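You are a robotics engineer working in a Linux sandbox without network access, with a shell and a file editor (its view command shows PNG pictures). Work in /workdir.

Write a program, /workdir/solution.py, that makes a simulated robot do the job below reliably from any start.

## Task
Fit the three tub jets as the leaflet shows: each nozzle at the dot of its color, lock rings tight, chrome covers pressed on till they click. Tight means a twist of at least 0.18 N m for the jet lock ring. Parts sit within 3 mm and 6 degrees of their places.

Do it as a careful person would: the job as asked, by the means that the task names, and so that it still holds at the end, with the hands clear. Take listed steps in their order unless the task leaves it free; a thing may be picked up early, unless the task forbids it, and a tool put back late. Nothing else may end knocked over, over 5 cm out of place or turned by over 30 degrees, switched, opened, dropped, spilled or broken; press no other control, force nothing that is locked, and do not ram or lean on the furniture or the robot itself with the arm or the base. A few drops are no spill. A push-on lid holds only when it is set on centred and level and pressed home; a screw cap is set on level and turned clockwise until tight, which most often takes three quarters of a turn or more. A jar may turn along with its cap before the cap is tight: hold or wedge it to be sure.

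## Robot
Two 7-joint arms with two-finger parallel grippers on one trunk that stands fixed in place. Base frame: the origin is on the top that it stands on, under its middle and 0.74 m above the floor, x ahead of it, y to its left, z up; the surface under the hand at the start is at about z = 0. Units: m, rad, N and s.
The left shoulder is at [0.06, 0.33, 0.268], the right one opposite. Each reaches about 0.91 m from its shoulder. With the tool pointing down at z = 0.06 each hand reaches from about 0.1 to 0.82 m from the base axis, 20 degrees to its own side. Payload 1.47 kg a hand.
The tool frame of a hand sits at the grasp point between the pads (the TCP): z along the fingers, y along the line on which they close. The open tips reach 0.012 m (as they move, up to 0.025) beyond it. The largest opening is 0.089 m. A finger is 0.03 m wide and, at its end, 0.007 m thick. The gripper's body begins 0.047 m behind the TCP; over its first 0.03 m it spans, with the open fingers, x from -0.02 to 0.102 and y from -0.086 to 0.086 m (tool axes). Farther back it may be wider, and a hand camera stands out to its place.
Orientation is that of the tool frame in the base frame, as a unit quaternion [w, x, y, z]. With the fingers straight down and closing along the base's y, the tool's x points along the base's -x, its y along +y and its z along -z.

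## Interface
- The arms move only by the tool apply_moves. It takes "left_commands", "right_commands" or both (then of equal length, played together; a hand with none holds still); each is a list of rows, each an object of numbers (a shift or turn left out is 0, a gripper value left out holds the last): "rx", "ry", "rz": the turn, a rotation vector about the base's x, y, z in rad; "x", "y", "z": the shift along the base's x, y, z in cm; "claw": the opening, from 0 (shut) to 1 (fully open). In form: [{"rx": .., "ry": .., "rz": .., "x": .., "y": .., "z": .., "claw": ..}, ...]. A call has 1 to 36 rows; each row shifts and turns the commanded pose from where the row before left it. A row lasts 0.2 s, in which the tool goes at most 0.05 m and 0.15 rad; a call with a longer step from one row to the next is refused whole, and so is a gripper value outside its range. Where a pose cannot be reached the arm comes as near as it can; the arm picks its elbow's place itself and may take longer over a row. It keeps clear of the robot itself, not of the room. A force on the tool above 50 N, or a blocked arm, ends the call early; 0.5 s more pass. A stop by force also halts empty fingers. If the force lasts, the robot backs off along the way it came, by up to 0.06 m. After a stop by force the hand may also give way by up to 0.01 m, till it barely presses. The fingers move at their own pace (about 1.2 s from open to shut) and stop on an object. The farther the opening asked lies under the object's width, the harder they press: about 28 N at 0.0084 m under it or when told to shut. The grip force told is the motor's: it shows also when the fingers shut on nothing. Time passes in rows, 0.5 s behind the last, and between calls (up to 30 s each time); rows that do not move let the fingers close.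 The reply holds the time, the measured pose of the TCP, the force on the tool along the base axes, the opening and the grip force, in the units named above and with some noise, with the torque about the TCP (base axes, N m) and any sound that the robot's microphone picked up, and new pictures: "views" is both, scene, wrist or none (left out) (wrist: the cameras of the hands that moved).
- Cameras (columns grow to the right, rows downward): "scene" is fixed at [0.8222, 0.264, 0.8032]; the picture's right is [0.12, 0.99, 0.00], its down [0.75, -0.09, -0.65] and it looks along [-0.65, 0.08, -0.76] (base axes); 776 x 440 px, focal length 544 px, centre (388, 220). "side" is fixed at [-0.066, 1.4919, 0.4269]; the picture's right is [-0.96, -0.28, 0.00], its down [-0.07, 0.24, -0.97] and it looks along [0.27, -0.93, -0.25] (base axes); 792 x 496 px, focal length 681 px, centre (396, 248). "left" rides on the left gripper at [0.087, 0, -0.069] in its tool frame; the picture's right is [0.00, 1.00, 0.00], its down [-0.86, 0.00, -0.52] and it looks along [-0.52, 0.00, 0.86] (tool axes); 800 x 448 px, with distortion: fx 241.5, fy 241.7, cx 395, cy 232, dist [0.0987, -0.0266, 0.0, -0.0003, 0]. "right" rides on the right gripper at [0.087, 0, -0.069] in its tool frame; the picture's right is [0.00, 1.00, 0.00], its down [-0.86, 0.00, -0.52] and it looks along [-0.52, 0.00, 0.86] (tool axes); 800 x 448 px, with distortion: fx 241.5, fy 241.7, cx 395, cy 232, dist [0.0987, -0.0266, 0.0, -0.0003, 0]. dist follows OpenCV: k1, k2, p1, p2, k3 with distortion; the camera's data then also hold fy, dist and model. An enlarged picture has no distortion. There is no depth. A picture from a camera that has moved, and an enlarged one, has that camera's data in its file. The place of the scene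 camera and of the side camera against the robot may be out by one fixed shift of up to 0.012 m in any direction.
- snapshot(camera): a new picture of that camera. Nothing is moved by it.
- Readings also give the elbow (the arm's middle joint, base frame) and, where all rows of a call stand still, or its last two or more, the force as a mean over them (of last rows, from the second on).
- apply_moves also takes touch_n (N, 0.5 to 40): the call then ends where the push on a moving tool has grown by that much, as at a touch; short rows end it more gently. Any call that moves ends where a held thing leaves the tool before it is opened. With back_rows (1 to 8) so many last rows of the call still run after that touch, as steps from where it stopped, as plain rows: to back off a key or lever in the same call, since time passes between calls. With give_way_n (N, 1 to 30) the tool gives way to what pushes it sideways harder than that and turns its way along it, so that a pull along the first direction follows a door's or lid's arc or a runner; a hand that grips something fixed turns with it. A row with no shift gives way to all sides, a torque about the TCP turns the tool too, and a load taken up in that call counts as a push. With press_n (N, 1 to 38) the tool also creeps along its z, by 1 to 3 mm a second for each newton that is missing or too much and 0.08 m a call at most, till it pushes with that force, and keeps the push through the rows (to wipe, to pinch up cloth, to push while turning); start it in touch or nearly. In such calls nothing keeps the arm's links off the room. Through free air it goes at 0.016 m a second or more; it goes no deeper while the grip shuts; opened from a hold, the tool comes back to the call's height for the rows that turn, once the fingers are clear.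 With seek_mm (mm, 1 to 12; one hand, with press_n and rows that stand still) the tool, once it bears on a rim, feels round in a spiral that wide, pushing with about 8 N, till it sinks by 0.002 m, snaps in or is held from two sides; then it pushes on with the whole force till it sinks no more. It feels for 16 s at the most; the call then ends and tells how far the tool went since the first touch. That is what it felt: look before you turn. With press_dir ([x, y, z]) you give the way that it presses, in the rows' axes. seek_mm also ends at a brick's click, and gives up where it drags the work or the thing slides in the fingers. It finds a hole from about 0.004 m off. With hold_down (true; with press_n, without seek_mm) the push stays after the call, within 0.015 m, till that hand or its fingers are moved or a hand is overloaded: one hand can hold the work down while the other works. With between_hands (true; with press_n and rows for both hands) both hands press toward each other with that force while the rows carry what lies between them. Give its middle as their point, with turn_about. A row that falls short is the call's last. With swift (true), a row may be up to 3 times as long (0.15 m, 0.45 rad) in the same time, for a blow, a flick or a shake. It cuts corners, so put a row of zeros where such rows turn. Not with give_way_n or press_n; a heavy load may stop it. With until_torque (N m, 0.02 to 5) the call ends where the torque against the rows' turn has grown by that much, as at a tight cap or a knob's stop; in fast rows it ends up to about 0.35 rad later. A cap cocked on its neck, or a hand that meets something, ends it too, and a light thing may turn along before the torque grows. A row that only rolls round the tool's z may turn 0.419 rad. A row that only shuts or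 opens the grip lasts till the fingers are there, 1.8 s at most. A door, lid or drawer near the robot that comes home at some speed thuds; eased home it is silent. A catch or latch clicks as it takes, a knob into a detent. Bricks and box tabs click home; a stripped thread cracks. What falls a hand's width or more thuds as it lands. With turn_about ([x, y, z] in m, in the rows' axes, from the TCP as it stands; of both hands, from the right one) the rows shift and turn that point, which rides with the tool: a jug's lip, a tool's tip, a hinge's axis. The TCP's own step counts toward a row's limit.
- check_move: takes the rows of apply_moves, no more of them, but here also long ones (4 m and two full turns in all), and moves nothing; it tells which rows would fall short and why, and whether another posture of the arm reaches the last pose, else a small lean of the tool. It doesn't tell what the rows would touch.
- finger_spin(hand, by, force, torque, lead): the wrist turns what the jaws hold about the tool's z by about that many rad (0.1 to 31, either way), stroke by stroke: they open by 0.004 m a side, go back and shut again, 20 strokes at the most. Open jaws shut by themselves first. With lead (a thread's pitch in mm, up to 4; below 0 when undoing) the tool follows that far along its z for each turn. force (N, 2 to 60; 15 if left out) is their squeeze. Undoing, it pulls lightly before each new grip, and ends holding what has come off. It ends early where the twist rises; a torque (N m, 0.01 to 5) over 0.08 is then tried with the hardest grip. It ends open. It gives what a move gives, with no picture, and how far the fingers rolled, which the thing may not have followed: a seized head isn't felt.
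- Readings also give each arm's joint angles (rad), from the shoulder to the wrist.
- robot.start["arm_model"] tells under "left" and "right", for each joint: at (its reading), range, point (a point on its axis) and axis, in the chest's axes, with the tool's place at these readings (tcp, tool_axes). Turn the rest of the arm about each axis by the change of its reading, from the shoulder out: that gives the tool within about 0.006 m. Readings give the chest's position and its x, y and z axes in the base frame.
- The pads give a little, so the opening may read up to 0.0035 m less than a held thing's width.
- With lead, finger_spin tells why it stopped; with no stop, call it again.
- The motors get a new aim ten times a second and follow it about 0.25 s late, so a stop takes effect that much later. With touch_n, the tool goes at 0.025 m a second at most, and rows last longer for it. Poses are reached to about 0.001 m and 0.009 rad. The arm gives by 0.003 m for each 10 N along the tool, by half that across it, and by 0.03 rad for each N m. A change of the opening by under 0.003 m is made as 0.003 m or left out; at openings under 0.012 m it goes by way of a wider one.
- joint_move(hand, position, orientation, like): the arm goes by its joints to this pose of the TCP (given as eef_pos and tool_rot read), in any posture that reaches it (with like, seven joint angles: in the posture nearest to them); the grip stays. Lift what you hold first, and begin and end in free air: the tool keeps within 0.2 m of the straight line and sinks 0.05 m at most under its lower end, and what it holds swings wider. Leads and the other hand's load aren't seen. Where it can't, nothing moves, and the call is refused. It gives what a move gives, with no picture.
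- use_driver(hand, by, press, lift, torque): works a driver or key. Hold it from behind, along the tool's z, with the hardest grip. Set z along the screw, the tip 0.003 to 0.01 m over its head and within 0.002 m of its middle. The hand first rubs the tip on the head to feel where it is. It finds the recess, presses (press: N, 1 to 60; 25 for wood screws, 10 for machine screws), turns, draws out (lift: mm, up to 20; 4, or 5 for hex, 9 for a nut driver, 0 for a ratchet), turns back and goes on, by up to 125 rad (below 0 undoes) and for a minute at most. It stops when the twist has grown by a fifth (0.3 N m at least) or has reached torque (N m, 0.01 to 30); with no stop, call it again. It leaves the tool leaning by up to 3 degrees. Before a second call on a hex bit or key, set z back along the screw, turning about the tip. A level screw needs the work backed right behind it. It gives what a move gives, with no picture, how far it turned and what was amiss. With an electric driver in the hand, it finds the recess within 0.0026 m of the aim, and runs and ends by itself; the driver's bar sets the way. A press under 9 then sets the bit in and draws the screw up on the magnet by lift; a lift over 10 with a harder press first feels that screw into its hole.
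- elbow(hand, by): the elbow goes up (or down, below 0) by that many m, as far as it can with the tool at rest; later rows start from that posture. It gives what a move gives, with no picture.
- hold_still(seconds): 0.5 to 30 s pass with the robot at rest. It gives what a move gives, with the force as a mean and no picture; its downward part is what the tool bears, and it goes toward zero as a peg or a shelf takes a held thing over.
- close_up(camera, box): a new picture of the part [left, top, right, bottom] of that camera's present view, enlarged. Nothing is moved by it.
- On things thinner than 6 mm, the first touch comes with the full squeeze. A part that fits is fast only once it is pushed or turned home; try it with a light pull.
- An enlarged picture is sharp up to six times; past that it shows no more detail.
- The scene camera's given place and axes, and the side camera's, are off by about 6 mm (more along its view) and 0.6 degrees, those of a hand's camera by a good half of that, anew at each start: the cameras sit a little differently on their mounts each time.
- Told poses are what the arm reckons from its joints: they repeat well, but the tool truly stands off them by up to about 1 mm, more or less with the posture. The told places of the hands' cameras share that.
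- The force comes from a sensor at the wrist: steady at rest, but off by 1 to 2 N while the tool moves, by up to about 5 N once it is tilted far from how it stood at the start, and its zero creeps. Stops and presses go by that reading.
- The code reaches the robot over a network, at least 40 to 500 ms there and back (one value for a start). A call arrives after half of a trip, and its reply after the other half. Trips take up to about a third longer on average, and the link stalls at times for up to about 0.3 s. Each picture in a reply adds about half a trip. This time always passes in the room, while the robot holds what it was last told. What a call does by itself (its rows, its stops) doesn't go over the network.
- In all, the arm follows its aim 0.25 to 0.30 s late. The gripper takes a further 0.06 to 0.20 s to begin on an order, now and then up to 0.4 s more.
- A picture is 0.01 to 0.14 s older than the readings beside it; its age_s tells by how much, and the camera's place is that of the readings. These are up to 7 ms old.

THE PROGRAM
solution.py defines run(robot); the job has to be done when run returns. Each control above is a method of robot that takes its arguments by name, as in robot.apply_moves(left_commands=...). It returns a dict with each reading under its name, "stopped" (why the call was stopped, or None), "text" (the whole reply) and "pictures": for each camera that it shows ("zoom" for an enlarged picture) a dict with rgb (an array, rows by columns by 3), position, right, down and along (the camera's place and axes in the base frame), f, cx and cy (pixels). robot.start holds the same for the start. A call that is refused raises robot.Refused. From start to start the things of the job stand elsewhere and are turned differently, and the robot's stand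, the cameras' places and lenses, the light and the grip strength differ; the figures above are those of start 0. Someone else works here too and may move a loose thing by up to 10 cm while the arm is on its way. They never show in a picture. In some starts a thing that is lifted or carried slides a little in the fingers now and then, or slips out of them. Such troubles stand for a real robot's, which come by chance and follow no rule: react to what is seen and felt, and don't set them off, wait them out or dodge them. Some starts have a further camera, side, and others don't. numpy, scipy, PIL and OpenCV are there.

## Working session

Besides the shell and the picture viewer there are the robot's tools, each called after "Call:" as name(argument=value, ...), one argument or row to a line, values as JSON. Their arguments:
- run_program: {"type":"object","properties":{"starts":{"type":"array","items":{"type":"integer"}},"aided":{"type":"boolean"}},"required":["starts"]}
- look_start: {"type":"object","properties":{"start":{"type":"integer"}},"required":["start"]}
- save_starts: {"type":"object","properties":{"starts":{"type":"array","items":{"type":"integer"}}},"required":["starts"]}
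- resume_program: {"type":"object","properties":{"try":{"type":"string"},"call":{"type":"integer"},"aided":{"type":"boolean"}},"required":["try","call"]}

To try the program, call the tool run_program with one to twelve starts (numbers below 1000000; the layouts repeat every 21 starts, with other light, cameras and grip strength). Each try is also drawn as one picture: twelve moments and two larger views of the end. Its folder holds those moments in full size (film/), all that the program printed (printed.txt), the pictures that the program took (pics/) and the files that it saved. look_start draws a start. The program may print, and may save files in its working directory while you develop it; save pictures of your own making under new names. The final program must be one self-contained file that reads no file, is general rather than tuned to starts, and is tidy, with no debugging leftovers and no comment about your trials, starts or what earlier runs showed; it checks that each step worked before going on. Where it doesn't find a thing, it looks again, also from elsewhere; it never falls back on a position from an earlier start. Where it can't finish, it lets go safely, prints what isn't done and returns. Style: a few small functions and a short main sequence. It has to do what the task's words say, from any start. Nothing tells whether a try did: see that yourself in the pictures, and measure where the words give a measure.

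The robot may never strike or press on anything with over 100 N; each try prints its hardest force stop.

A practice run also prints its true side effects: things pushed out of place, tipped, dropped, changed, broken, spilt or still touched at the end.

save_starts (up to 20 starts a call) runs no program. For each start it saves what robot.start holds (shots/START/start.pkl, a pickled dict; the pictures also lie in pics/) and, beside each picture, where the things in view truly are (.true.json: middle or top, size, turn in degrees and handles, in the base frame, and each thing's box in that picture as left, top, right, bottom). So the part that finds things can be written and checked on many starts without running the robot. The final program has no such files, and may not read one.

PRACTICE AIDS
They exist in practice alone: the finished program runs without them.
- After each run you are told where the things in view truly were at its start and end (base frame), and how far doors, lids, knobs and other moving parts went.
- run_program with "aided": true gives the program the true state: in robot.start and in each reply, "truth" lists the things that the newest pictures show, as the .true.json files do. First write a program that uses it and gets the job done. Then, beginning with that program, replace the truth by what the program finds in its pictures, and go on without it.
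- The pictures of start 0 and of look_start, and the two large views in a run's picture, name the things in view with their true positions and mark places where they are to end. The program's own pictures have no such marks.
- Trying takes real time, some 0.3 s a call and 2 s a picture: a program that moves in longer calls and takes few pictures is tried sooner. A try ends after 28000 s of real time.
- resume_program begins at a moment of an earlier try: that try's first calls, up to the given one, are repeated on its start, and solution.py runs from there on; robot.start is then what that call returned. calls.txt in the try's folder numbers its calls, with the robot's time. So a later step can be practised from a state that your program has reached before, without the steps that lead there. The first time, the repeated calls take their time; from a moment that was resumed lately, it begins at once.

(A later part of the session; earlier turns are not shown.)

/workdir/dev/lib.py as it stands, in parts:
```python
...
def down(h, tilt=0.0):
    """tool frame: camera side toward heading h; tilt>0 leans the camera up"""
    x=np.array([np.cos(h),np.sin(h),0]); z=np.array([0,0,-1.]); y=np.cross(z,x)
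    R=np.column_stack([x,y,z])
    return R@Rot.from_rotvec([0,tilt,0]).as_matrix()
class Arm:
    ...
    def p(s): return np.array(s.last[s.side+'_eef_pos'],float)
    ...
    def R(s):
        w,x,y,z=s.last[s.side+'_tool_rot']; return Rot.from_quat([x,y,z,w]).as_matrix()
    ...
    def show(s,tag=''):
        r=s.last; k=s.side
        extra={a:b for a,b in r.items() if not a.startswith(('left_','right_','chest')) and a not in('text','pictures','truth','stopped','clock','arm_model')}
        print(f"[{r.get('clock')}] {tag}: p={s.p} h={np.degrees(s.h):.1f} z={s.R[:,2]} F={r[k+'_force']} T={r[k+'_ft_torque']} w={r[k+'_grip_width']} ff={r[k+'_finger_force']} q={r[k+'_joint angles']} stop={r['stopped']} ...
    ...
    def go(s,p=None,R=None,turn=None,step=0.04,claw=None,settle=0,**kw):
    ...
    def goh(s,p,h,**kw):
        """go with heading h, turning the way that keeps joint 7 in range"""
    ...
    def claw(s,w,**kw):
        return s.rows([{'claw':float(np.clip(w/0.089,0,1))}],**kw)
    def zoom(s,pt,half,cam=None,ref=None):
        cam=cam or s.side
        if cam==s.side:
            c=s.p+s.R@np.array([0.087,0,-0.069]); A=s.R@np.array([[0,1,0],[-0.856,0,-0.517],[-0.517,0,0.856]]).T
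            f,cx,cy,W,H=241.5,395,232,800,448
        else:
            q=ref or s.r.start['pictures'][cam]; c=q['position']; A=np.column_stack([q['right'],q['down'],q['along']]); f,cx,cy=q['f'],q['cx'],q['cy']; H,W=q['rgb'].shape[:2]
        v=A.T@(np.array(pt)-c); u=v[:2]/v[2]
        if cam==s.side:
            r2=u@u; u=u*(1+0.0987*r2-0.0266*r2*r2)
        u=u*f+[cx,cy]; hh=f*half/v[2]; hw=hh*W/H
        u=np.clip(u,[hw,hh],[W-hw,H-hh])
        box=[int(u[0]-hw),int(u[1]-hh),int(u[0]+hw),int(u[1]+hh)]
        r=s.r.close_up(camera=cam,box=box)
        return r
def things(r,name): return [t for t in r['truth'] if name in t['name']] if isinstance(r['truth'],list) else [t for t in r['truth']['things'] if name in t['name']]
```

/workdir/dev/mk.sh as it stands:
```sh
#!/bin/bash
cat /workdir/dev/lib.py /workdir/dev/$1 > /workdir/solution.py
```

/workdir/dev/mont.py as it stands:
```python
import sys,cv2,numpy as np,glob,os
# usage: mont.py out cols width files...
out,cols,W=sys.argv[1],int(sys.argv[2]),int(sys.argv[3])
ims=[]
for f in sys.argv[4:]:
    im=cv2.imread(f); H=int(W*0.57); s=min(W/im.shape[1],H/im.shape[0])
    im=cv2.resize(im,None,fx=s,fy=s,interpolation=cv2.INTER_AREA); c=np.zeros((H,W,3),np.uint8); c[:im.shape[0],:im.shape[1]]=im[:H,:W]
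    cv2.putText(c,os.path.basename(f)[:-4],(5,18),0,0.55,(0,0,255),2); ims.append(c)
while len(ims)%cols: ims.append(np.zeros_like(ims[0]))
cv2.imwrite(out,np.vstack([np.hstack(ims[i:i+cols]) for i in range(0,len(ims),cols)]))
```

View /workdir/dev/a.png

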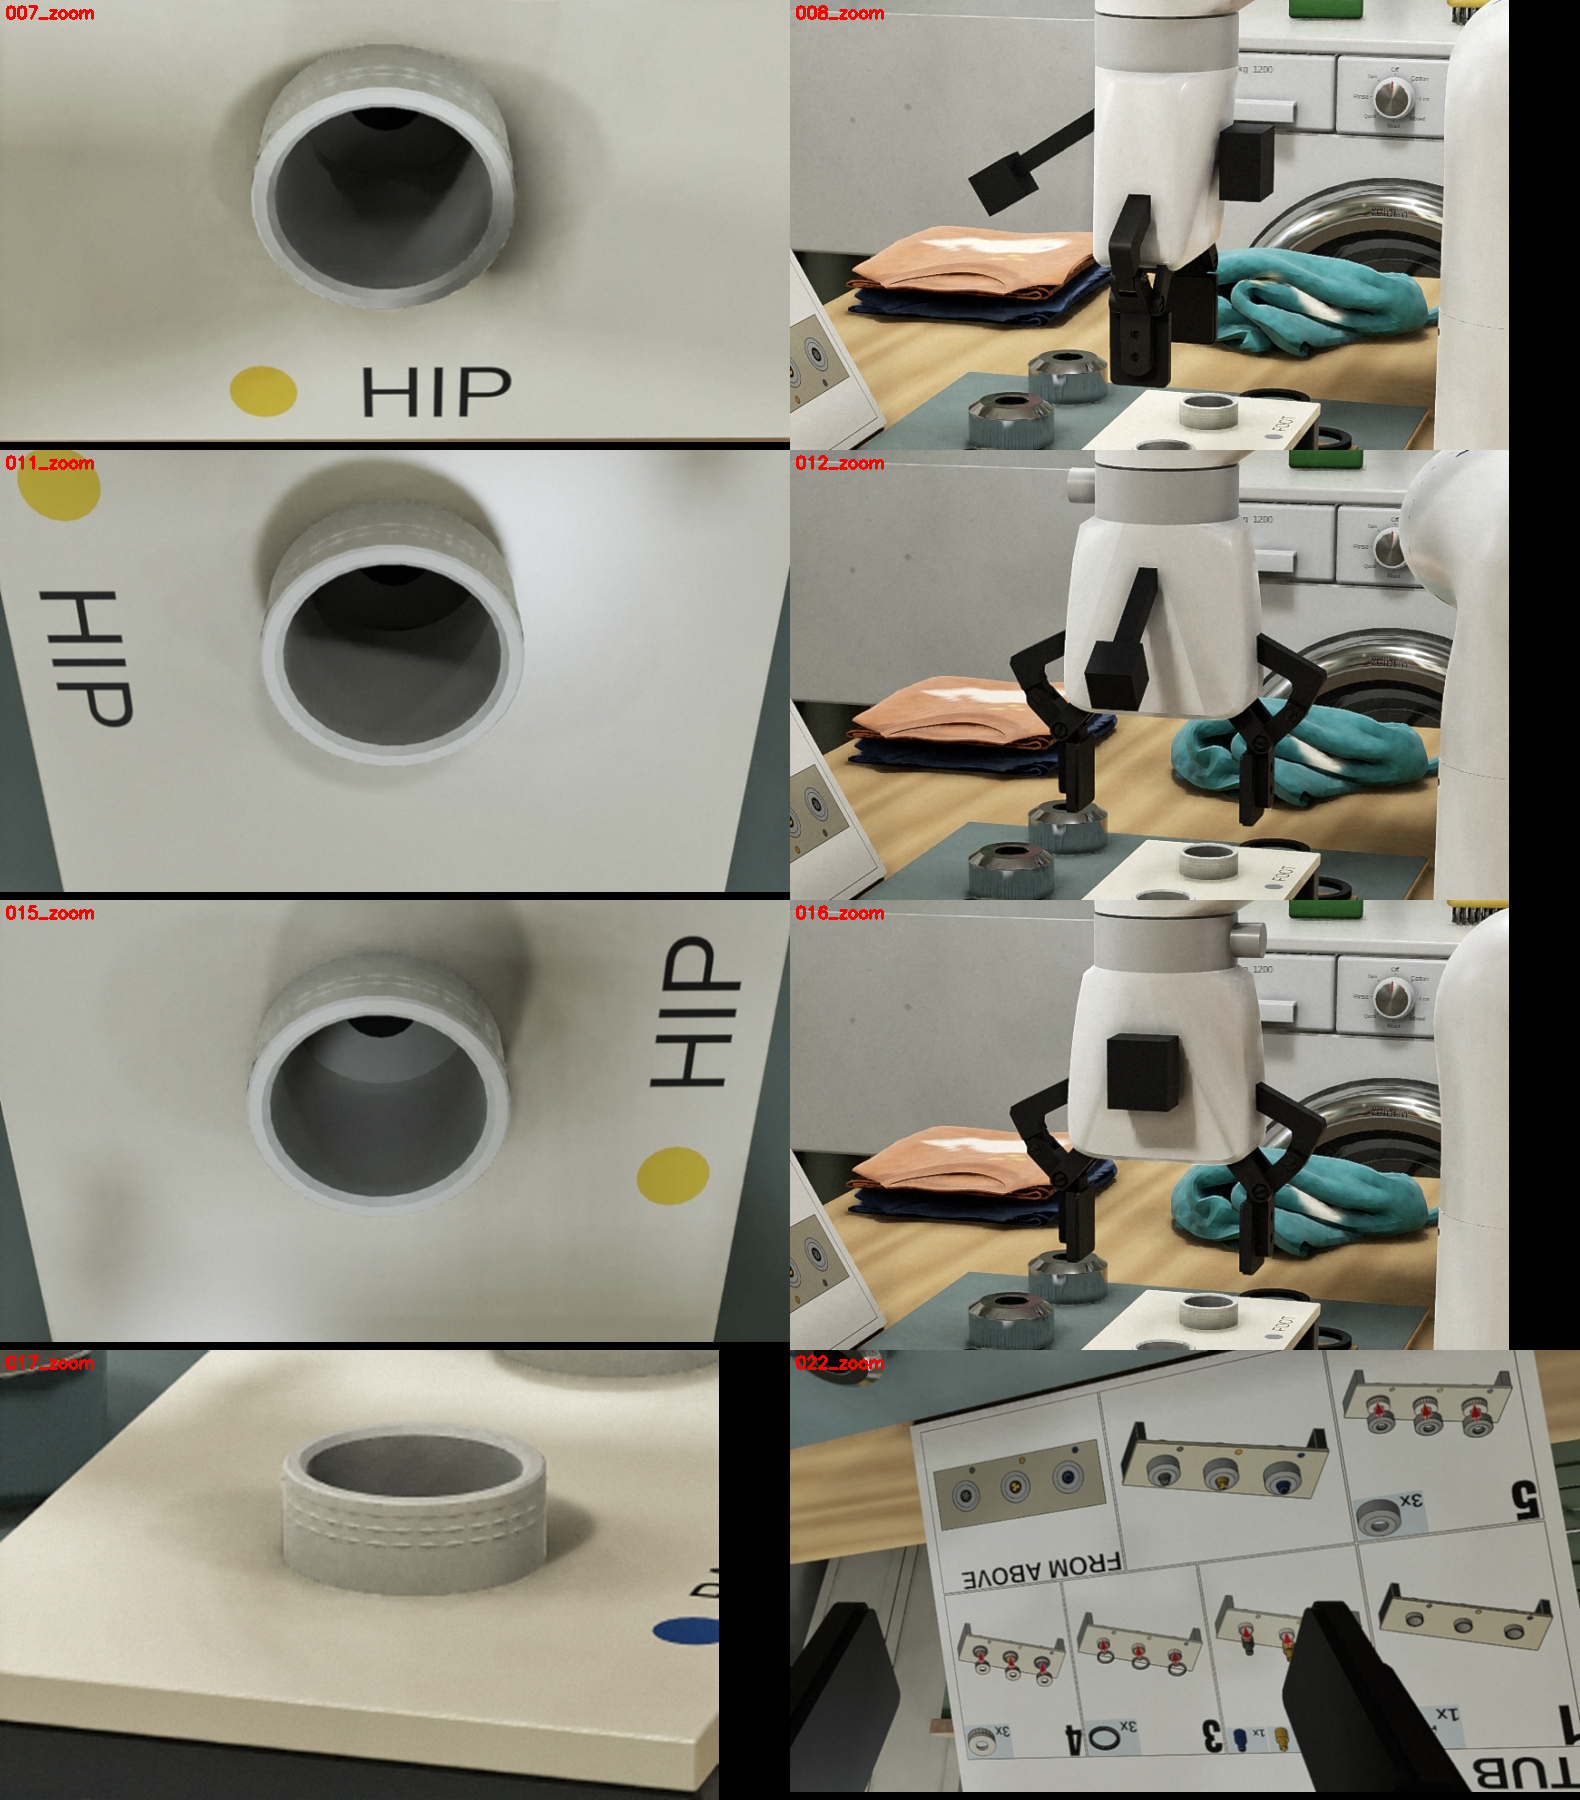

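```bash
cd /workdir; cat > dev/vis.py <<'EOF'
import numpy as np, cv2, json
from scipy.optimize import least_squares
from scipy.spatial.transform import Rotation as Rot
np.set_printoptions(precision=4, suppress=True, linewidth=160)
def load(f):
    d=json.load(open(f[:-4]+'.json')); d={k:(np.array(v) if isinstance(v,list) else v) for k,v in d.items()}
    d['rgb']=cv2.imread(f)[:,:,::-1].copy(); return d
def axes(c):
    A=np.column_stack([c['right'],c['down'],c['along']]); u,_,vt=np.linalg.svd(A); return u@vt
def proj(c,P):
    v=(np.asarray(P)-c['position'])@axes(c); u=v[...,:2]/v[...,2:]
    if 'dist' in c:
        k1,k2,p1,p2,k3=c['dist']; r2=(u**2).sum(-1,keepdims=True); x,y=u[...,:1],u[...,1:]
        u=u*(1+k1*r2+k2*r2**2)+np.concatenate([2*p1*x*y+p2*(r2+2*x*x),p1*(r2+2*y*y)+2*p2*x*y],-1)
    return u*[c['f'],c.get('fy',c['f'])]+[c['cx'],c['cy']]
def ray(c,uv):
    uv=np.asarray(uv,float); u=(uv-[c['cx'],c['cy']])/[c['f'],c.get('fy',c['f'])]
    if 'dist' in c: u=cv2.undistortPoints(u.reshape(-1,1,2),np.eye(3),c['dist']).reshape(u.shape)
    return np.concatenate([u,np.ones_like(u[...,:1])],-1)@axes(c).T
def onz(c,uv,z):
    d=ray(c,uv); return c['position']+d*((z-c['position'][2])/d[...,2:])
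def ortho(c,ctr,z,half,res):
    g=np.arange(-half,half+res/2,res); X,Y=np.meshgrid(ctr[0]+g,ctr[1]+g,indexing='ij')
    uv=proj(c,np.stack([X,Y,np.full_like(X,z)],-1)).astype(np.float32)
    return cv2.remap(c['rgb'],uv[...,0],uv[...,1],cv2.INTER_LINEAR)
def edgepts(c,ctr,r,z,span,pol=0,n=120,ang=None):
    a=np.linspace(0,2*np.pi,n,endpoint=False) if ang is None else ang; s=np.linspace(-span,span,81)
    P=np.stack([ctr[0]+(r+s)*np.cos(a)[:,None],ctr[1]+(r+s)*np.sin(a)[:,None],np.full((len(a),81),z)],-1)
    uv=proj(c,P).astype(np.float32); g=cv2.GaussianBlur(c['rgb'].astype(np.float32).mean(2),(0,0),0.8)
    pr=cv2.remap(g,uv[...,0],uv[...,1],cv2.INTER_CUBIC); d=np.gradient(cv2.GaussianBlur(pr,(0,0),sigmaX=1.5,sigmaY=0.01),axis=1)
    d=d*pol if pol else abs(d); i=d.argmax(1)
    return uv[np.arange(len(a)),i],d.max(1)
def fitcircle(c,ctr,r,z,span,pol=0,ang=None,free=True):
    ctr=np.array(ctr[:2],float)
    for sp in (span,span/2,span/4):
        uv,w=edgepts(c,ctr,r,z,sp,pol,ang=ang); P=onz(c,uv,z)[:,:2]
        s=least_squares(lambda p:np.linalg.norm(P-p[:2],axis=1)-(p[2] if free else r),[*ctr,r],loss='cauchy',f_scale=0.0002)
        ctr=s.x[:2]; r=s.x[2] if free else r
    return ctr,r,np.median(abs(s.fun)),uv
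EOF
python3 - <<'EOF'
import sys; sys.path.insert(0,'dev')
from vis import *
D='runs/005_start0/pics/'
obs=[]
for n in ('007','011','015'):
    c=load(D+n+'_zoom.png'); ctr,r,e,uv=fitcircle(c,[0.253,0.35],0.014,0.07,0.004,1); print(n,ctr*1000,r*1000,e*1000)
    print('  outer',[x*1000 for x in fitcircle(c,ctr,0.0172,0.07,0.0015,0)[:3]])
c=load(D+'003_left.png')
o=ortho(c,[0.3,0.36],0.07,0.35,0.001); cv2.imwrite('dev/a.png',np.hstack([o[:,:,::-1],ortho(load(D+'006_left.png'),[0.253,0.35],0.07,0.175,0.0005)[:,:,::-1]]))
c=load(D+'006_left.png')
for y in (0.25,0.35,0.45): print([x*1000 for x in fitcircle(c,[0.253,y],0.014,0.07,0.006,1)[:3]])
c=load(D+'017_zoom.png'); s=792/719
print(c['f'],np.linalg.norm(c['position']-[0.253,0.45,0.07]))
EOF
```

```text
007 [253.0493 350.2185] 14.30858690651507 0.4297502461715081
  outer [array([254.0246, 349.7809]), np.float64(17.4033070942092), np.float64(0.18530384034145914)]
011 [252.184  352.9884] 14.467487302684669 0.025072040285770494
  outer [array([252.2536, 352.6618]), np.float64(17.609579700162517), np.float64(0.07290960430112771)]
015 [255.2192 346.9924] 14.471527644297378 0.02163399972755775
  outer [array([255.6129, 346.4565]), np.float64(16.786410806942875), np.float64(0.15240116307818977)]
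[array([257.1508, 251.2029]), np.float64(14.302322879859208), np.float64(0.16607092689380124)]
[array([256.6705, 351.8327]), np.float64(14.37405849397999), np.float64(0.2131536846944719)]
[array([256.2944, 452.5474]), np.float64(14.327550267108792), np.float64(0.17287956067196275)]
9467.5 1.1466011599505732
```

View /workdir/dev/a.png

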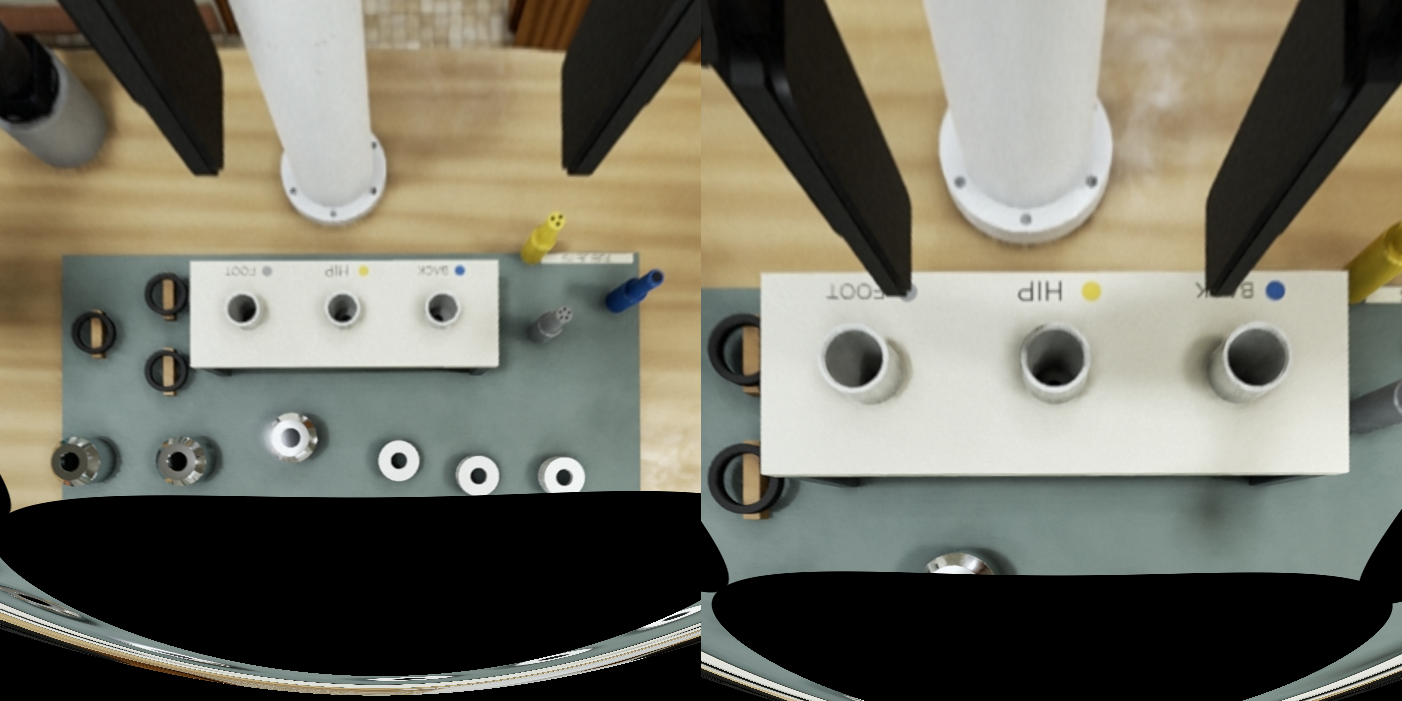

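```bash
cd /workdir; cat >> dev/lib.py <<'EOF'
def ext(w):
    y=w/2-0.009; return 0.012+np.sqrt(0.055**2-y*y)-0.042
def chk(L,p,h):
    d=np.array(p)-L.p; rv=Rot.from_matrix(down(h)@L.R.T).as_rotvec()
    r=L.r.check_move(**{L.side+'_commands':[dict(zip(('x','y','z','rx','ry','rz'),map(float,np.r_[d*100,rv])))]})
    print('check',p,round(np.degrees(h)),r['text'][:400])
EOF
cat > dev/e2.py <<'EOF'
def run(robot):
    L=Arm(robot,'left'); Rr=Arm(robot,'right')
    Rr.go([0.30,-0.25,0.35])
    T={n:things(robot.start,n)[0]['centre'] for n in ('blue','yellow','grey')}
    S={'blue':[0.2535,0.45],'yellow':[0.2535,0.35],'grey':[0.2535,0.25]}
    for n in ('blue','yellow','grey'):
        x,y,_=T[n]
        L.goh([x,y,0.17],0.0,claw=0.6)
        L.go([x,y,0.11],down(0.0)); L.zoom([x,y,0.05],0.04)
        L.go([x,y,0.066],down(0.0)); L.show('at '+n)
        L.claw(0.0); L.show('closed')
        L.go([x,y,0.15]); L.show('lifted'); L.zoom([x,y,0.135],0.035)
        L.goh([*S[n],0.15],0.0); L.show('over')
        if n=='yellow':
            for z in (0.11,0.09,0.07):
                chk(L,[*S[n],z],0.0)
        L.go([*S[n],0.133],down(0.0),views='wrist'); L.show('pre'); L.zoom([*S[n],0.085],0.04); L.zoom([*S[n],0.085],0.04,'side')
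        L.go([*S[n],0.085],step=0.005,touch_n=5); L.show('in')
        L.zoom([*S[n],0.075],0.04,'side')
        L.claw(0.04); L.show('open')
        L.go([*S[n],0.17]); L.show('up')
        r=L.zoom([*S[n],0.075],0.04); print(things(r,n))
    L.zoom([0.253,0.45,0.075],0.03,'side')
EOF
dev/mk.sh e2.py
cat > dev/p.sh <<'EOF'
#!/bin/bash
# print the latest run's output, shortened
d=${1:-$(ls -d /workdir/runs/* | tail -1)}
sed -E "s/\{\"(left|right) joints allow a turn about the tool's z of\": \[[^]]*\](, |\})//; s/ stop=None//" $d/printed.txt
EOF
chmod +x dev/p.sh
```

```text
(no output)
```

Call:
run_program(
  starts=[0],
  aided=true,
)

```text
start 0: the program ran to its end; ended at 71 s after 59 calls; force stops 0; side effects: none; picture: runs/006_start0/film.png
truly, at the start (base frame, m): blue jet nozzle middle [0.22, 0.669, 0.035], turned -157.0 degrees; jet gasket middle [0.213, 0.135, 0.017], turned -90.0 degrees; yellow jet nozzle middle [0.161, 0.568, 0.035], turned 11.0 degrees; jet gasket middle [0.258, 0.05, 0.017], turned -90.0 degrees; grey jet nozzle middle [0.257, 0.575, 0.035], turned 31.0 degrees; jet gasket middle [0.303, 0.135, 0.017], turned -90.0 degrees; jet lock ring middle [0.429, 0.598, 0.015], turned -170.0 degrees; chrome jet cover middle [0.382, 0.286, 0.021], turned 135.0 degrees; jet lock ring middle [0.427, 0.499, 0.015], turned 41.0 degrees; chrome jet cover middle [0.408, 0.16, 0.021], turned -16.0 degrees; jet lock ring middle [0.409, 0.407, 0.015], turned -1.0 degrees; chrome jet cover middle [0.408, 0.04, 0.021], turned -62.0 degrees; teal pajama top middle [0.31, -0.228, 0.022], its own corners (two of the hem, then the upper outer ends) [[0.333, -0.279, 0.003], [0.304, -0.224, 0.002], [0.372, -0.196, 0.001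], [0.195, -0.272, 0.002]], the middle of its top edge [0.275, -0.183, 0.002], 22% lying open
truly, at the end (base frame, m): blue jet nozzle middle [0.253, 0.396, 0.067], turned -161.0 degrees; jet gasket middle [0.216, 0.113, 0.014], turned -83.0 degrees; yellow jet nozzle middle [0.253, 0.296, 0.067], turned 22.0 degrees; jet gasket middle [0.258, 0.048, 0.017], turned -90.0 degrees; grey jet nozzle middle [0.138, 0.315, 0.014], turned -8.0 degrees; jet gasket middle [0.302, 0.112, 0.014], turned -93.0 degrees; jet lock ring middle [0.429, 0.596, 0.015], turned -170.0 degrees; chrome jet cover middle [0.382, 0.284, 0.021], turned 135.0 degrees; jet lock ring middle [0.427, 0.497, 0.015], turned 41.0 degrees; chrome jet cover middle [0.408, 0.158, 0.021], turned -15.0 degrees; jet lock ring middle [0.409, 0.405, 0.015], turned -1.0 degrees; chrome jet cover middle [0.408, 0.038, 0.021], turned -62.0 degrees; jet panel middle [0.253, 0.296, 0.039], turned -90.0 degrees; tub jets board middle [0.328, 0.347, 0.007], turned -90.0 degrees; teal pajama top middle [0.31, -0.228, 0.022], its own corners (two of the hem, then the upper outer ends) [[0.333, -0.279, 0.003], [0.304, -0.224, 0.002], [0.372, -0.196, 0.001], [0.195, -0.272, 0.002]], the middle of its top edge [0.275, -0.183, 0.002], 22% lying open; tub jets leaflet middle [0.6, 0.35, 0.133], turned -90.0 degrees
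.2, 0.0] T=[-0.03, 0.07, -0.01] w=0.0403 ff=0.1 q=[-0.304, -1.091, 0.201, 2.969, 0.182, 1.253, -0.267] stop=None {"left joints allow a turn about the tool's z of": [4.189, -2.269]}
[{'name': 'yellow jet nozzle', 'centre': [0.253, 0.35, 0.067], 'size': [0.027, 0.027, 0.056], 'yaw': 18.0, 'tilt': 0, 'foot_top_z': [0.039, 0.095]}]
[55.0] at grey: p=[0.2569 0.5749 0.0657] h=0.1 z=[-0.002 -0.002 -1.   ] F=[0.0, 0.0, 0.4] T=[-0.01, 0.01, 0.0] w=0.0533 ff=0.0 q=[-0.607, -0.202, -0.309, 2.791, -0.117, 0.55, -0.808] stop=None {"left joints allow a turn about the tool's z of": [2.967, -4.014]}
[56.8] closed: p=[0.2569 0.5748 0.0658] h=0.1 z=[ 0.  0. -1.] F=[0.3, 0.0, 0.4] T=[-0.02, 0.04, 0.01] w=0.0178 ff=28.5 q=[-0.607, -0.202, -0.307, 2.791, -0.117, 0.548, -0.808] stop=None {"left joints allow a turn about the tool's z of": [2.967, -4.014]}
[58.1] lifted: p=[0.257  0.5745 0.1502] h=0.1 z=[ 0.  0. -1.] F=[0.3, 0.4, -0.1] T=[-0.06, 0.04, 0.0] w=0.0178 ff=28.2 q=[-0.621, -0.447, -0.271, 2.693, -0.15, 0.888, -0.771] stop=None {"left joints allow a turn about the tool's z of": [2.967, -4.887]}
[62.1] over: p=[0.2537 0.2503 0.1499] h=0.2 z=[ 0.    -0.002 -1.   ] F=[0.3, 0.3, 0.2] T=[-0.04, 0.04, 0.0] w=0.0 ff=20.5 q=[-0.045, -1.026, 0.45, 2.967, 0.415, 1.183, 0.04] stop=None {"left joints allow a turn about the tool's z of": [4.538, -2.618]}
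[63.0] pre: p=[0.2532 0.25   0.1332] h=-0.3 z=[ 0. -0. -1.] F=[0.1, 0.0, 0.3] T=[-0.01, 0.0, 0.0] w=0.0 ff=20.5 q=[-0.028, -0.998, 0.473, 3.005, 0.44, 1.119, 0.035] stop=None {"left joints allow a turn about the tool's z of": [4.538, -3.665]}
[66.7] in: p=[0.253 0.25  0.085] h=-0.3 z=[ 0.002 -0.    -1.   ] F=[0.2, 0.1, 0.2] T=[-0.03, 0.03, 0.0] w=0.0 ff=21.1 q=[0.005, -0.841, 0.545, 3.093, 0.524, 0.883, 0.033] stop=None {"left joints allow a turn about the tool's z of": [4.189, -0.175]}
[68.9] open: p=[0.2536 0.2493 0.085 ] h=-0.3 z=[ 0.002 -0.004 -1.   ] F=[0.0, -2.5, -1.3] T=[-0.11, 0.01, 0.02] w=0.0396 ff=0.0 q=[0.007, -0.841, 0.545, 3.093, 0.527, 0.881, 0.031] stop=None {"left joints allow a turn about the tool's z of": [4.189, -0.175]}
[70.3] up: p=[0.2533 0.2508 0.1706] h=-0.3 z=[ 0.006 -0.002 -1.   ] F=[0.2, 0.0, 0.5] T=[0.0, 0.02, 0.01] w=0.04 ff=0.1 q=[-0.054, -1.061, 0.419, 2.923, 0.384, 1.255, 0.031] stop=None {"left joints allow a turn about the tool's z of": [4.538, -2.443]}
[{'name': 'grey jet nozzle', 'centre': [0.138, 0.315, 0.014], 'size': [0.027, 0.027, 0.056], 'yaw': -8.0, 'tilt': 90, 'foot_top_z': [0.0, 0.028]}]
```

```bash
cd /workdir; dev/p.sh | cut -c1-260 | head -24; cd runs/006_start0/pics; python3 /workdir/dev/mont.py /workdir/dev/a.png 3 520 $(ls *zoom.png | head -12)
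```

```text
[12.2] at blue: p=[0.2207 0.6692 0.0664] h=-0.2 z=[-0.004  0.    -1.   ] F=[-0.1, 0.4, 0.2] T=[-0.05, -0.03, 0.01] w=0.0529 ff=0.1 q=[-0.684, -0.005, -0.443, 2.581, -0.01, 0.565, -1.121] 
[14.0] closed: p=[0.2207 0.669  0.0666] h=-0.0 z=[-0.002  0.004 -1.   ] F=[0.2, -0.1, 0.2] T=[-0.01, 0.03, 0.0] w=0.0178 ff=28.0 q=[-0.684, -0.009, -0.443, 2.585, -0.012, 0.56, -1.119] 
[15.3] lifted: p=[0.2198 0.6691 0.1493] h=-0.0 z=[-0.002  0.004 -1.   ] F=[0.2, -0.1, -0.3] T=[0.0, 0.03, 0.0] w=0.0178 ff=28.1 q=[-0.698, -0.229, -0.426, 2.503, -0.129, 0.848, -1.028] 
[18.7] over: p=[0.2544 0.4501 0.1512] h=-0.1 z=[ 0.     0.004 -1.   ] F=[-0.1, 0.0, -0.2] T=[-0.01, -0.01, -0.01] w=0.017 ff=27.7 q=[-0.548, -0.84, -0.003, 2.936, -0.005, 1.044, -0.548] 
[19.7] pre: p=[0.2535 0.4499 0.1323] h=0.0 z=[-0.002 -0.006 -1.   ] F=[-0.1, 0.1, 0.3] T=[-0.03, -0.01, -0.01] w=0.017 ff=28.1 q=[-0.548, -0.799, -0.012, 2.972, -0.005, 0.972, -0.553] 
[23.1] in: p=[0.254  0.4506 0.1023] h=0.0 z=[-0.002 -0.006 -1.   ] F=[0.1, -0.4, 0.7] T=[0.02, -0.01, 0.0] w=0.017 ff=27.8 q=[-0.546, -0.709, -0.017, 3.025, -0.009, 0.831, -0.553] stop=stopped in row 9 (left hand): the force on the tool changed by as much as w
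[25.2] open: p=[0.2539 0.4495 0.1022] h=0.0 z=[-0.002 -0.006 -1.   ] F=[0.0, 0.2, -0.1] T=[-0.04, 0.01, 0.0] w=0.0403 ff=0.0 q=[-0.545, -0.714, -0.016, 3.026, -0.009, 0.833, -0.552] 
[26.4] up: p=[0.2526 0.4499 0.1701] h=-0.0 z=[ 0.002 -0.004 -1.   ] F=[0.0, 0.0, 0.0] T=[0.01, 0.0, 0.0] w=0.0403 ff=0.0 q=[-0.541, -0.873, -0.019, 2.896, -0.012, 1.121, -0.548] 
[{'name': 'blue jet nozzle', 'centre': [0.253, 0.449, 0.067], 'size': [0.027, 0.027, 0.056], 'yaw': -157.0, 'tilt': 0, 'foot_top_z': [0.039, 0.095]}]
[33.6] at yellow: p=[0.1613 0.5672 0.0659] h=0.0 z=[-0.002 -0.    -1.   ] F=[0.1, 0.1, -0.1] T=[-0.01, 0.02, 0.01] w=0.0533 ff=0.1 q=[-0.777, -0.45, -0.483, 2.967, -0.361, 0.611, -0.916] 
[35.4] closed: p=[0.1613 0.5674 0.066 ] h=0.0 z=[ 0.  0. -1.] F=[0.0, 0.1, 0.1] T=[-0.01, 0.0, 0.0] w=0.0178 ff=28.3 q=[-0.777, -0.45, -0.483, 2.967, -0.363, 0.609, -0.918] 
[37.0] lifted: p=[0.1608 0.5688 0.1504] h=0.0 z=[ 0.  0. -1.] F=[0.1, 0.3, -0.3] T=[-0.05, 0.02, -0.01] w=0.0178 ff=27.7 q=[-0.799, -0.719, -0.38, 2.847, -0.295, 0.998, -0.929] 
[40.4] over: p=[0.2545 0.3508 0.1506] h=0.0 z=[ 0.    -0.002 -1.   ] F=[0.2, 0.1, -0.2] T=[-0.02, 0.03, 0.0] w=0.0178 ff=27.4 q=[-0.312, -1.056, 0.216, 3.012, 0.206, 1.182, -0.283] 
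check [0.2535, 0.35, 0.11] 0 every row is in reach
check [0.2535, 0.35, 0.09] 0 every row is in reach
check [0.2535, 0.35, 0.07] 0 every row is in reach
[42.2] pre: p=[0.253  0.3494 0.1327] h=0.0 z=[ 0.002   0.01   -0.9999] F=[-0.2, 0.1, -0.1] T=[-0.02, -0.02, -0.01] w=0.0178 ff=27.7 q=[-0.293, -1.045, 0.239, 3.061, 0.22, 1.119, -0.269] 
[45.7] in: p=[0.2537 0.3501 0.0977] h=0.0 z=[ 0.002  0.008 -1.   ] F=[-0.1, 0.2, 1.1] T=[-0.04, 0.05, -0.01] w=0.0178 ff=27.9 q=[-0.274, -0.946, 0.258, 3.131, 0.25, 0.953, -0.267] stop=stopped in row 9 (left hand): the force on the tool changed by as much as w
[47.7] open: p=[0.2538 0.3501 0.0977] h=0.0 z=[ 0.002  0.008 -1.   ] F=[0.0, 0.2, 0.1] T=[-0.02, 0.01, 0.01] w=0.0403 ff=0.1 q=[-0.274, -0.946, 0.26, 3.131, 0.25, 0.953, -0.265] 
[48.8] up: p=[0.2533 0.35   0.1702] h=0.0 z=[ 0.006  0.006 -1.   ] F=[0.6, 0.2, 0.0] T=[-0.03, 0.07, -0.01] w=0.0403 ff=0.1 q=[-0.304, -1.091, 0.201, 2.969, 0.182, 1.253, -0.267] 
[{'name': 'yellow jet nozzle', 'centre': [0.253, 0.35, 0.067], 'size': [0.027, 0.027, 0.056], 'yaw': 18.0, 'tilt': 0, 'foot_top_z': [0.039, 0.095]}]
[55.0] at grey: p=[0.2569 0.5749 0.0657] h=0.1 z=[-0.002 -0.002 -1.   ] F=[0.0, 0.0, 0.4] T=[-0.01, 0.01, 0.0] w=0.0533 ff=0.0 q=[-0.607, -0.202, -0.309, 2.791, -0.117, 0.55, -0.808] 
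[56.8] closed: p=[0.2569 0.5748 0.0658] h=0.1 z=[ 0.  0. -1.] F=[0.3, 0.0, 0.4] T=[-0.02, 0.04, 0.01] w=0.0178 ff=28.5 q=[-0.607, -0.202, -0.307, 2.791, -0.117, 0.548, -0.808] 
[58.1] lifted: p=[0.257  0.5745 0.1502] h=0.1 z=[ 0.  0. -1.] F=[0.3, 0.4, -0.1] T=[-0.06, 0.04, 0.0] w=0.0178 ff=28.2 q=[-0.621, -0.447, -0.271, 2.693, -0.15, 0.888, -0.771] 
```

View /workdir/dev/a.png

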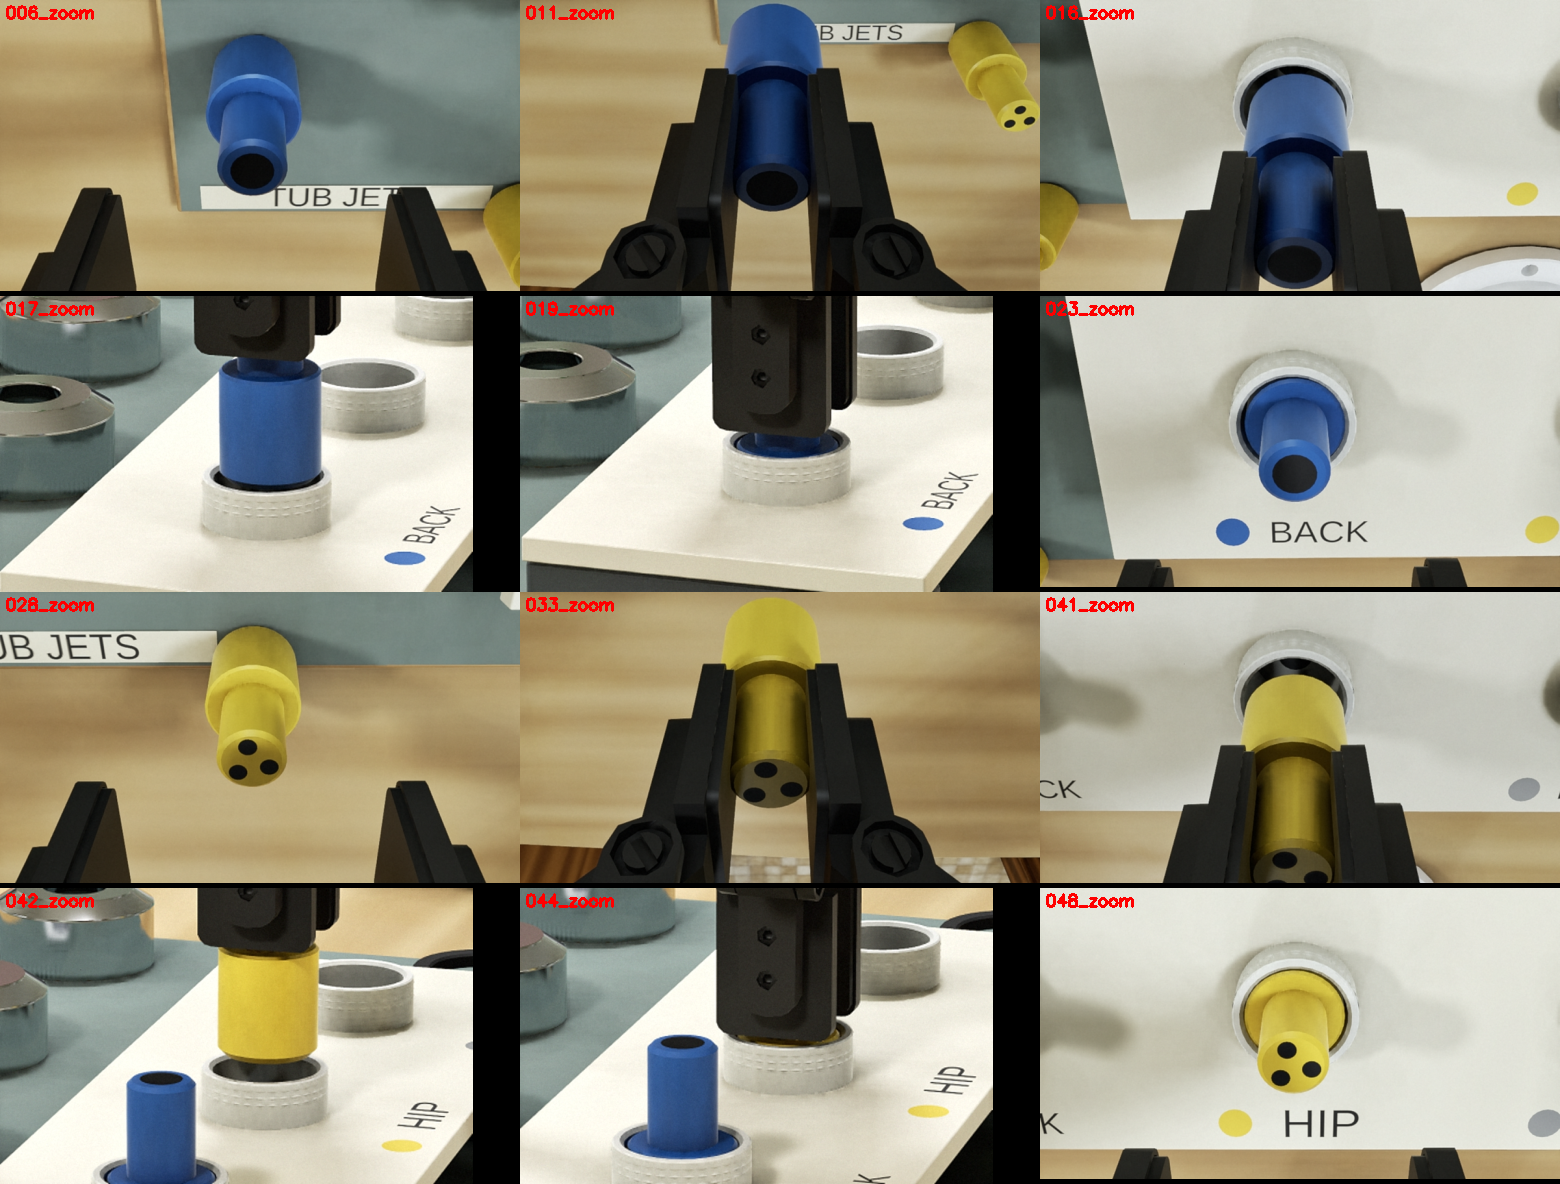

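```bash
cd /workdir; cat > dev/e3.py <<'EOF'
def run(robot):
    L=Arm(robot,'left'); Rr=Arm(robot,'right')
    Rr.go([0.30,-0.25,0.35])
    T={n:things(robot.start,n)[0]['centre'] for n in ('blue','yellow','grey')}
    S={'blue':[0.2535,0.45],'yellow':[0.2535,0.35],'grey':[0.2535,0.25]}
    for n in ('grey','yellow','blue'):
        x,y,_=T[n]
        L.goh([x,y,0.19],0.0,claw=0.6)
        L.go([x,y,0.065],down(0.0))
        L.claw(0.0)
        L.go([x,y,0.19])
        L.goh([*S[n],0.19],0.0); L.show('over')
        L.go([*S[n],0.14],down(0.0))
        L.go([*S[n],0.085],step=0.005,touch_n=5); L.show('in')
        L.claw(0.04)
        L.go([*S[n],0.19])
    G=[t['centre'] for t in things(robot.start,'gasket')]
    for n,g,w in zip(('grey','yellow','blue'),G,(0.046,0.044,0.040)):
        x,y,_=g
        L.goh([x,y,0.19],0.0,claw=0.057/0.089)
        L.go([x,y,0.09],down(0.0)); L.zoom([x,y,0.02],0.04)
        L.go([x,y,0.0115+ext(0.046)],down(0.0),step=0.01,touch_n=6); L.show('at gasket')
        L.claw(w); L.show('closed'); L.zoom([x,y,0.02],0.035)
        L.go([x,y,0.15]); L.show('lifted'); L.zoom([x,y,0.135],0.035)
        L.goh([*S[n],0.15],0.0); L.show('over')
        L.go([*S[n],0.098],down(0.0),step=0.01,touch_n=4); L.show('pre'); L.zoom([*S[n],0.075],0.035); L.zoom([*S[n],0.075],0.03,'side')
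        L.go([*S[n],0.075],step=0.003,touch_n=4); L.show('on')
        L.zoom([*S[n],0.075],0.03,'side')
        L.claw(0.057); L.show('open')
        L.go([*S[n],0.15])
        r=L.zoom([*S[n],0.065],0.035); print(things(r,'gasket'))
EOF
dev/mk.sh e3.py
```

```text
(no output)
```

Call:
run_program(
  starts=[0],
  aided=true,
)

```text
start 0: the program ran to its end; ended at 140 s after 91 calls; force stops 0; side effects: none; picture: runs/007_start0/film.png
truly, at the start (base frame, m): blue jet nozzle middle [0.22, 0.669, 0.035], turned -157.0 degrees; jet gasket middle [0.213, 0.135, 0.017], turned -90.0 degrees; yellow jet nozzle middle [0.161, 0.568, 0.035], turned 11.0 degrees; jet gasket middle [0.258, 0.05, 0.017], turned -90.0 degrees; grey jet nozzle middle [0.257, 0.575, 0.035], turned 31.0 degrees; jet gasket middle [0.303, 0.135, 0.017], turned -90.0 degrees; jet lock ring middle [0.429, 0.598, 0.015], turned -170.0 degrees; chrome jet cover middle [0.382, 0.286, 0.021], turned 135.0 degrees; jet lock ring middle [0.427, 0.499, 0.015], turned 41.0 degrees; chrome jet cover middle [0.408, 0.16, 0.021], turned -16.0 degrees; jet lock ring middle [0.409, 0.407, 0.015], turned -1.0 degrees; chrome jet cover middle [0.408, 0.04, 0.021], turned -62.0 degrees; teal pajama top middle [0.31, -0.228, 0.022], its own corners (two of the hem, then the upper outer ends) [[0.333, -0.279, 0.003], [0.304, -0.224, 0.002], [0.372, -0.196, 0.001], [0.195, -0.272, 0.002]], the middle of its top edge [0.275, -0.183, 0.002], 22% lying open
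truly, at the end (base frame, m): blue jet nozzle middle [0.254, 0.45, 0.067], turned -157.0 degrees; jet gasket middle [0.213, 0.135, 0.017], turned -90.0 degrees; yellow jet nozzle middle [0.253, 0.35, 0.067], turned 12.0 degrees; jet gasket middle [0.258, 0.044, 0.017], turned -93.0 degrees; grey jet nozzle middle [0.253, 0.25, 0.067], turned 31.0 degrees; jet gasket middle [0.263, 0.391, 0.06], turned 105.0 degrees; jet lock ring middle [0.429, 0.598, 0.015], turned -170.0 degrees; chrome jet cover middle [0.382, 0.286, 0.021], turned 135.0 degrees; jet lock ring middle [0.427, 0.499, 0.015], turned 41.0 degrees; chrome jet cover middle [0.408, 0.16, 0.021], turned -16.0 degrees; jet lock ring middle [0.409, 0.407, 0.015], turned -1.0 degrees; chrome jet cover middle [0.408, 0.04, 0.021], turned -62.0 degrees; jet panel middle [0.253, 0.35, 0.039], turned -90.0 degrees; tub jets board middle [0.328, 0.35, 0.007], turned -90.0 degrees; teal pajama top middle [0.31, -0.228, 0.022], its own corners (two of the hem, then the upper outer ends) [[0.333, -0.279, 0.003], [0.304, -0.224, 0.002], [0.372, -0.196, 0.001], [0.195, -0.272, 0.002]], the middle of its top edge [0.275, -0.183, 0.002], 22% lying open; tub jets leaflet middle [0.6, 0.35, 0.133], turned -90.0 degrees
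02  0.    -1.   ] F=[0.4, 0.1, 0.2] T=[-0.04, 0.04, 0.0] w=0.057 ff=0.0 q=[-0.143, -0.122, 0.869, 2.81, 0.23, 0.419, 0.511] stop=None {"left joints allow a turn about the tool's z of": [3.665, -3.142]}
[123.9] closed: p=[0.3035 0.135  0.0347] h=0.2 z=[ 0.002 -0.002 -1.   ] F=[0.1, -0.1, 0.1] T=[0.0, 0.0, 0.0] w=0.0403 ff=1.1 q=[-0.143, -0.124, 0.869, 2.81, 0.23, 0.419, 0.515] stop=None {"left joints allow a turn about the tool's z of": [3.665, -3.142]}
[125.6] lifted: p=[0.3025 0.1358 0.1494] h=0.2 z=[ 0.006 -0.004 -1.   ] F=[0.0, 0.3, 0.2] T=[-0.04, -0.01, 0.0] w=0.0403 ff=1.3 q=[-0.003, -0.564, 0.675, 2.695, 0.424, 0.944, 0.339] stop=None {"left joints allow a turn about the tool's z of": [4.538, -3.142]}
[129.5] over: p=[0.2533 0.4501 0.151 ] h=-0.3 z=[ 0.002 -0.    -1.   ] F=[0.1, 0.1, 0.3] T=[-0.01, 0.0, -0.01] w=0.0396 ff=0.1 q=[-0.469, -0.846, -0.093, 2.937, -0.08, 1.047, -0.496] stop=None {"left joints allow a turn about the tool's z of": [3.665, -4.712]}
[132.4] pre: p=[0.2528 0.45   0.0973] h=0.3 z=[ 0.    -0.002 -1.   ] F=[0.0, 0.1, 0.3] T=[-0.01, 0.0, 0.01] w=0.0396 ff=0.1 q=[-0.473, -0.705, -0.108, 3.039, -0.096, 0.808, -0.485] stop=None {"left joints allow a turn about the tool's z of": [3.316, -4.189]}
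[135.5] on: p=[0.2548 0.451  0.0816] h=0.2 z=[ 0.  0. -1.] F=[0.3, 0.1, 1.0] T=[-0.01, 0.03, 0.0] w=0.04 ff=0.1 q=[-0.473, -0.632, -0.113, 3.054, -0.099, 0.719, -0.483] stop=stopped in row 8 (left hand): the force on the tool changed by as much as was asked; the commanded pose now lies on the row's line, as far along as the tool got {"left joints allow a turn about the tool's z of": [3.316, -4.014], 'stopped in row 8 (left hand)': "the force on the tool changed by as much as was asked; the commanded pose now lies on the row's line, as far along as the tool got"}
[138.0] open: p=[0.254  0.4505 0.0819] h=0.2 z=[ 0.002 -0.002 -1.   ] F=[-2.0, 1.7, 6.0] T=[-0.26, -0.01, -0.09] w=0.057 ff=0.0 q=[-0.473, -0.639, -0.115, 3.058, -0.099, 0.723, -0.487] stop=None {"left joints allow a turn about the tool's z of": [3.316, -4.014]}
[{'name': 'jet gasket', 'centre': [0.213, 0.135, 0.017], 'size': [0.048, 0.048, 0.005], 'yaw': -90.0, 'tilt': 0, 'foot_top_z': [0.014, 0.019]}, {'name': 'jet gasket', 'centre': [0.258, 0.044, 0.017], 'size': [0.048, 0.048, 0.005], 'yaw': -93.0, 'tilt': 0, 'foot_top_z': [0.014, 0.019]}, {'name': 'jet gasket', 'centre': [0.263, 0.391, 0.06], 'size': [0.048, 0.048, 0.005], 'yaw': 105.0, 'tilt': 180, 'foot_top_z': [0.057, 0.062]}]
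```

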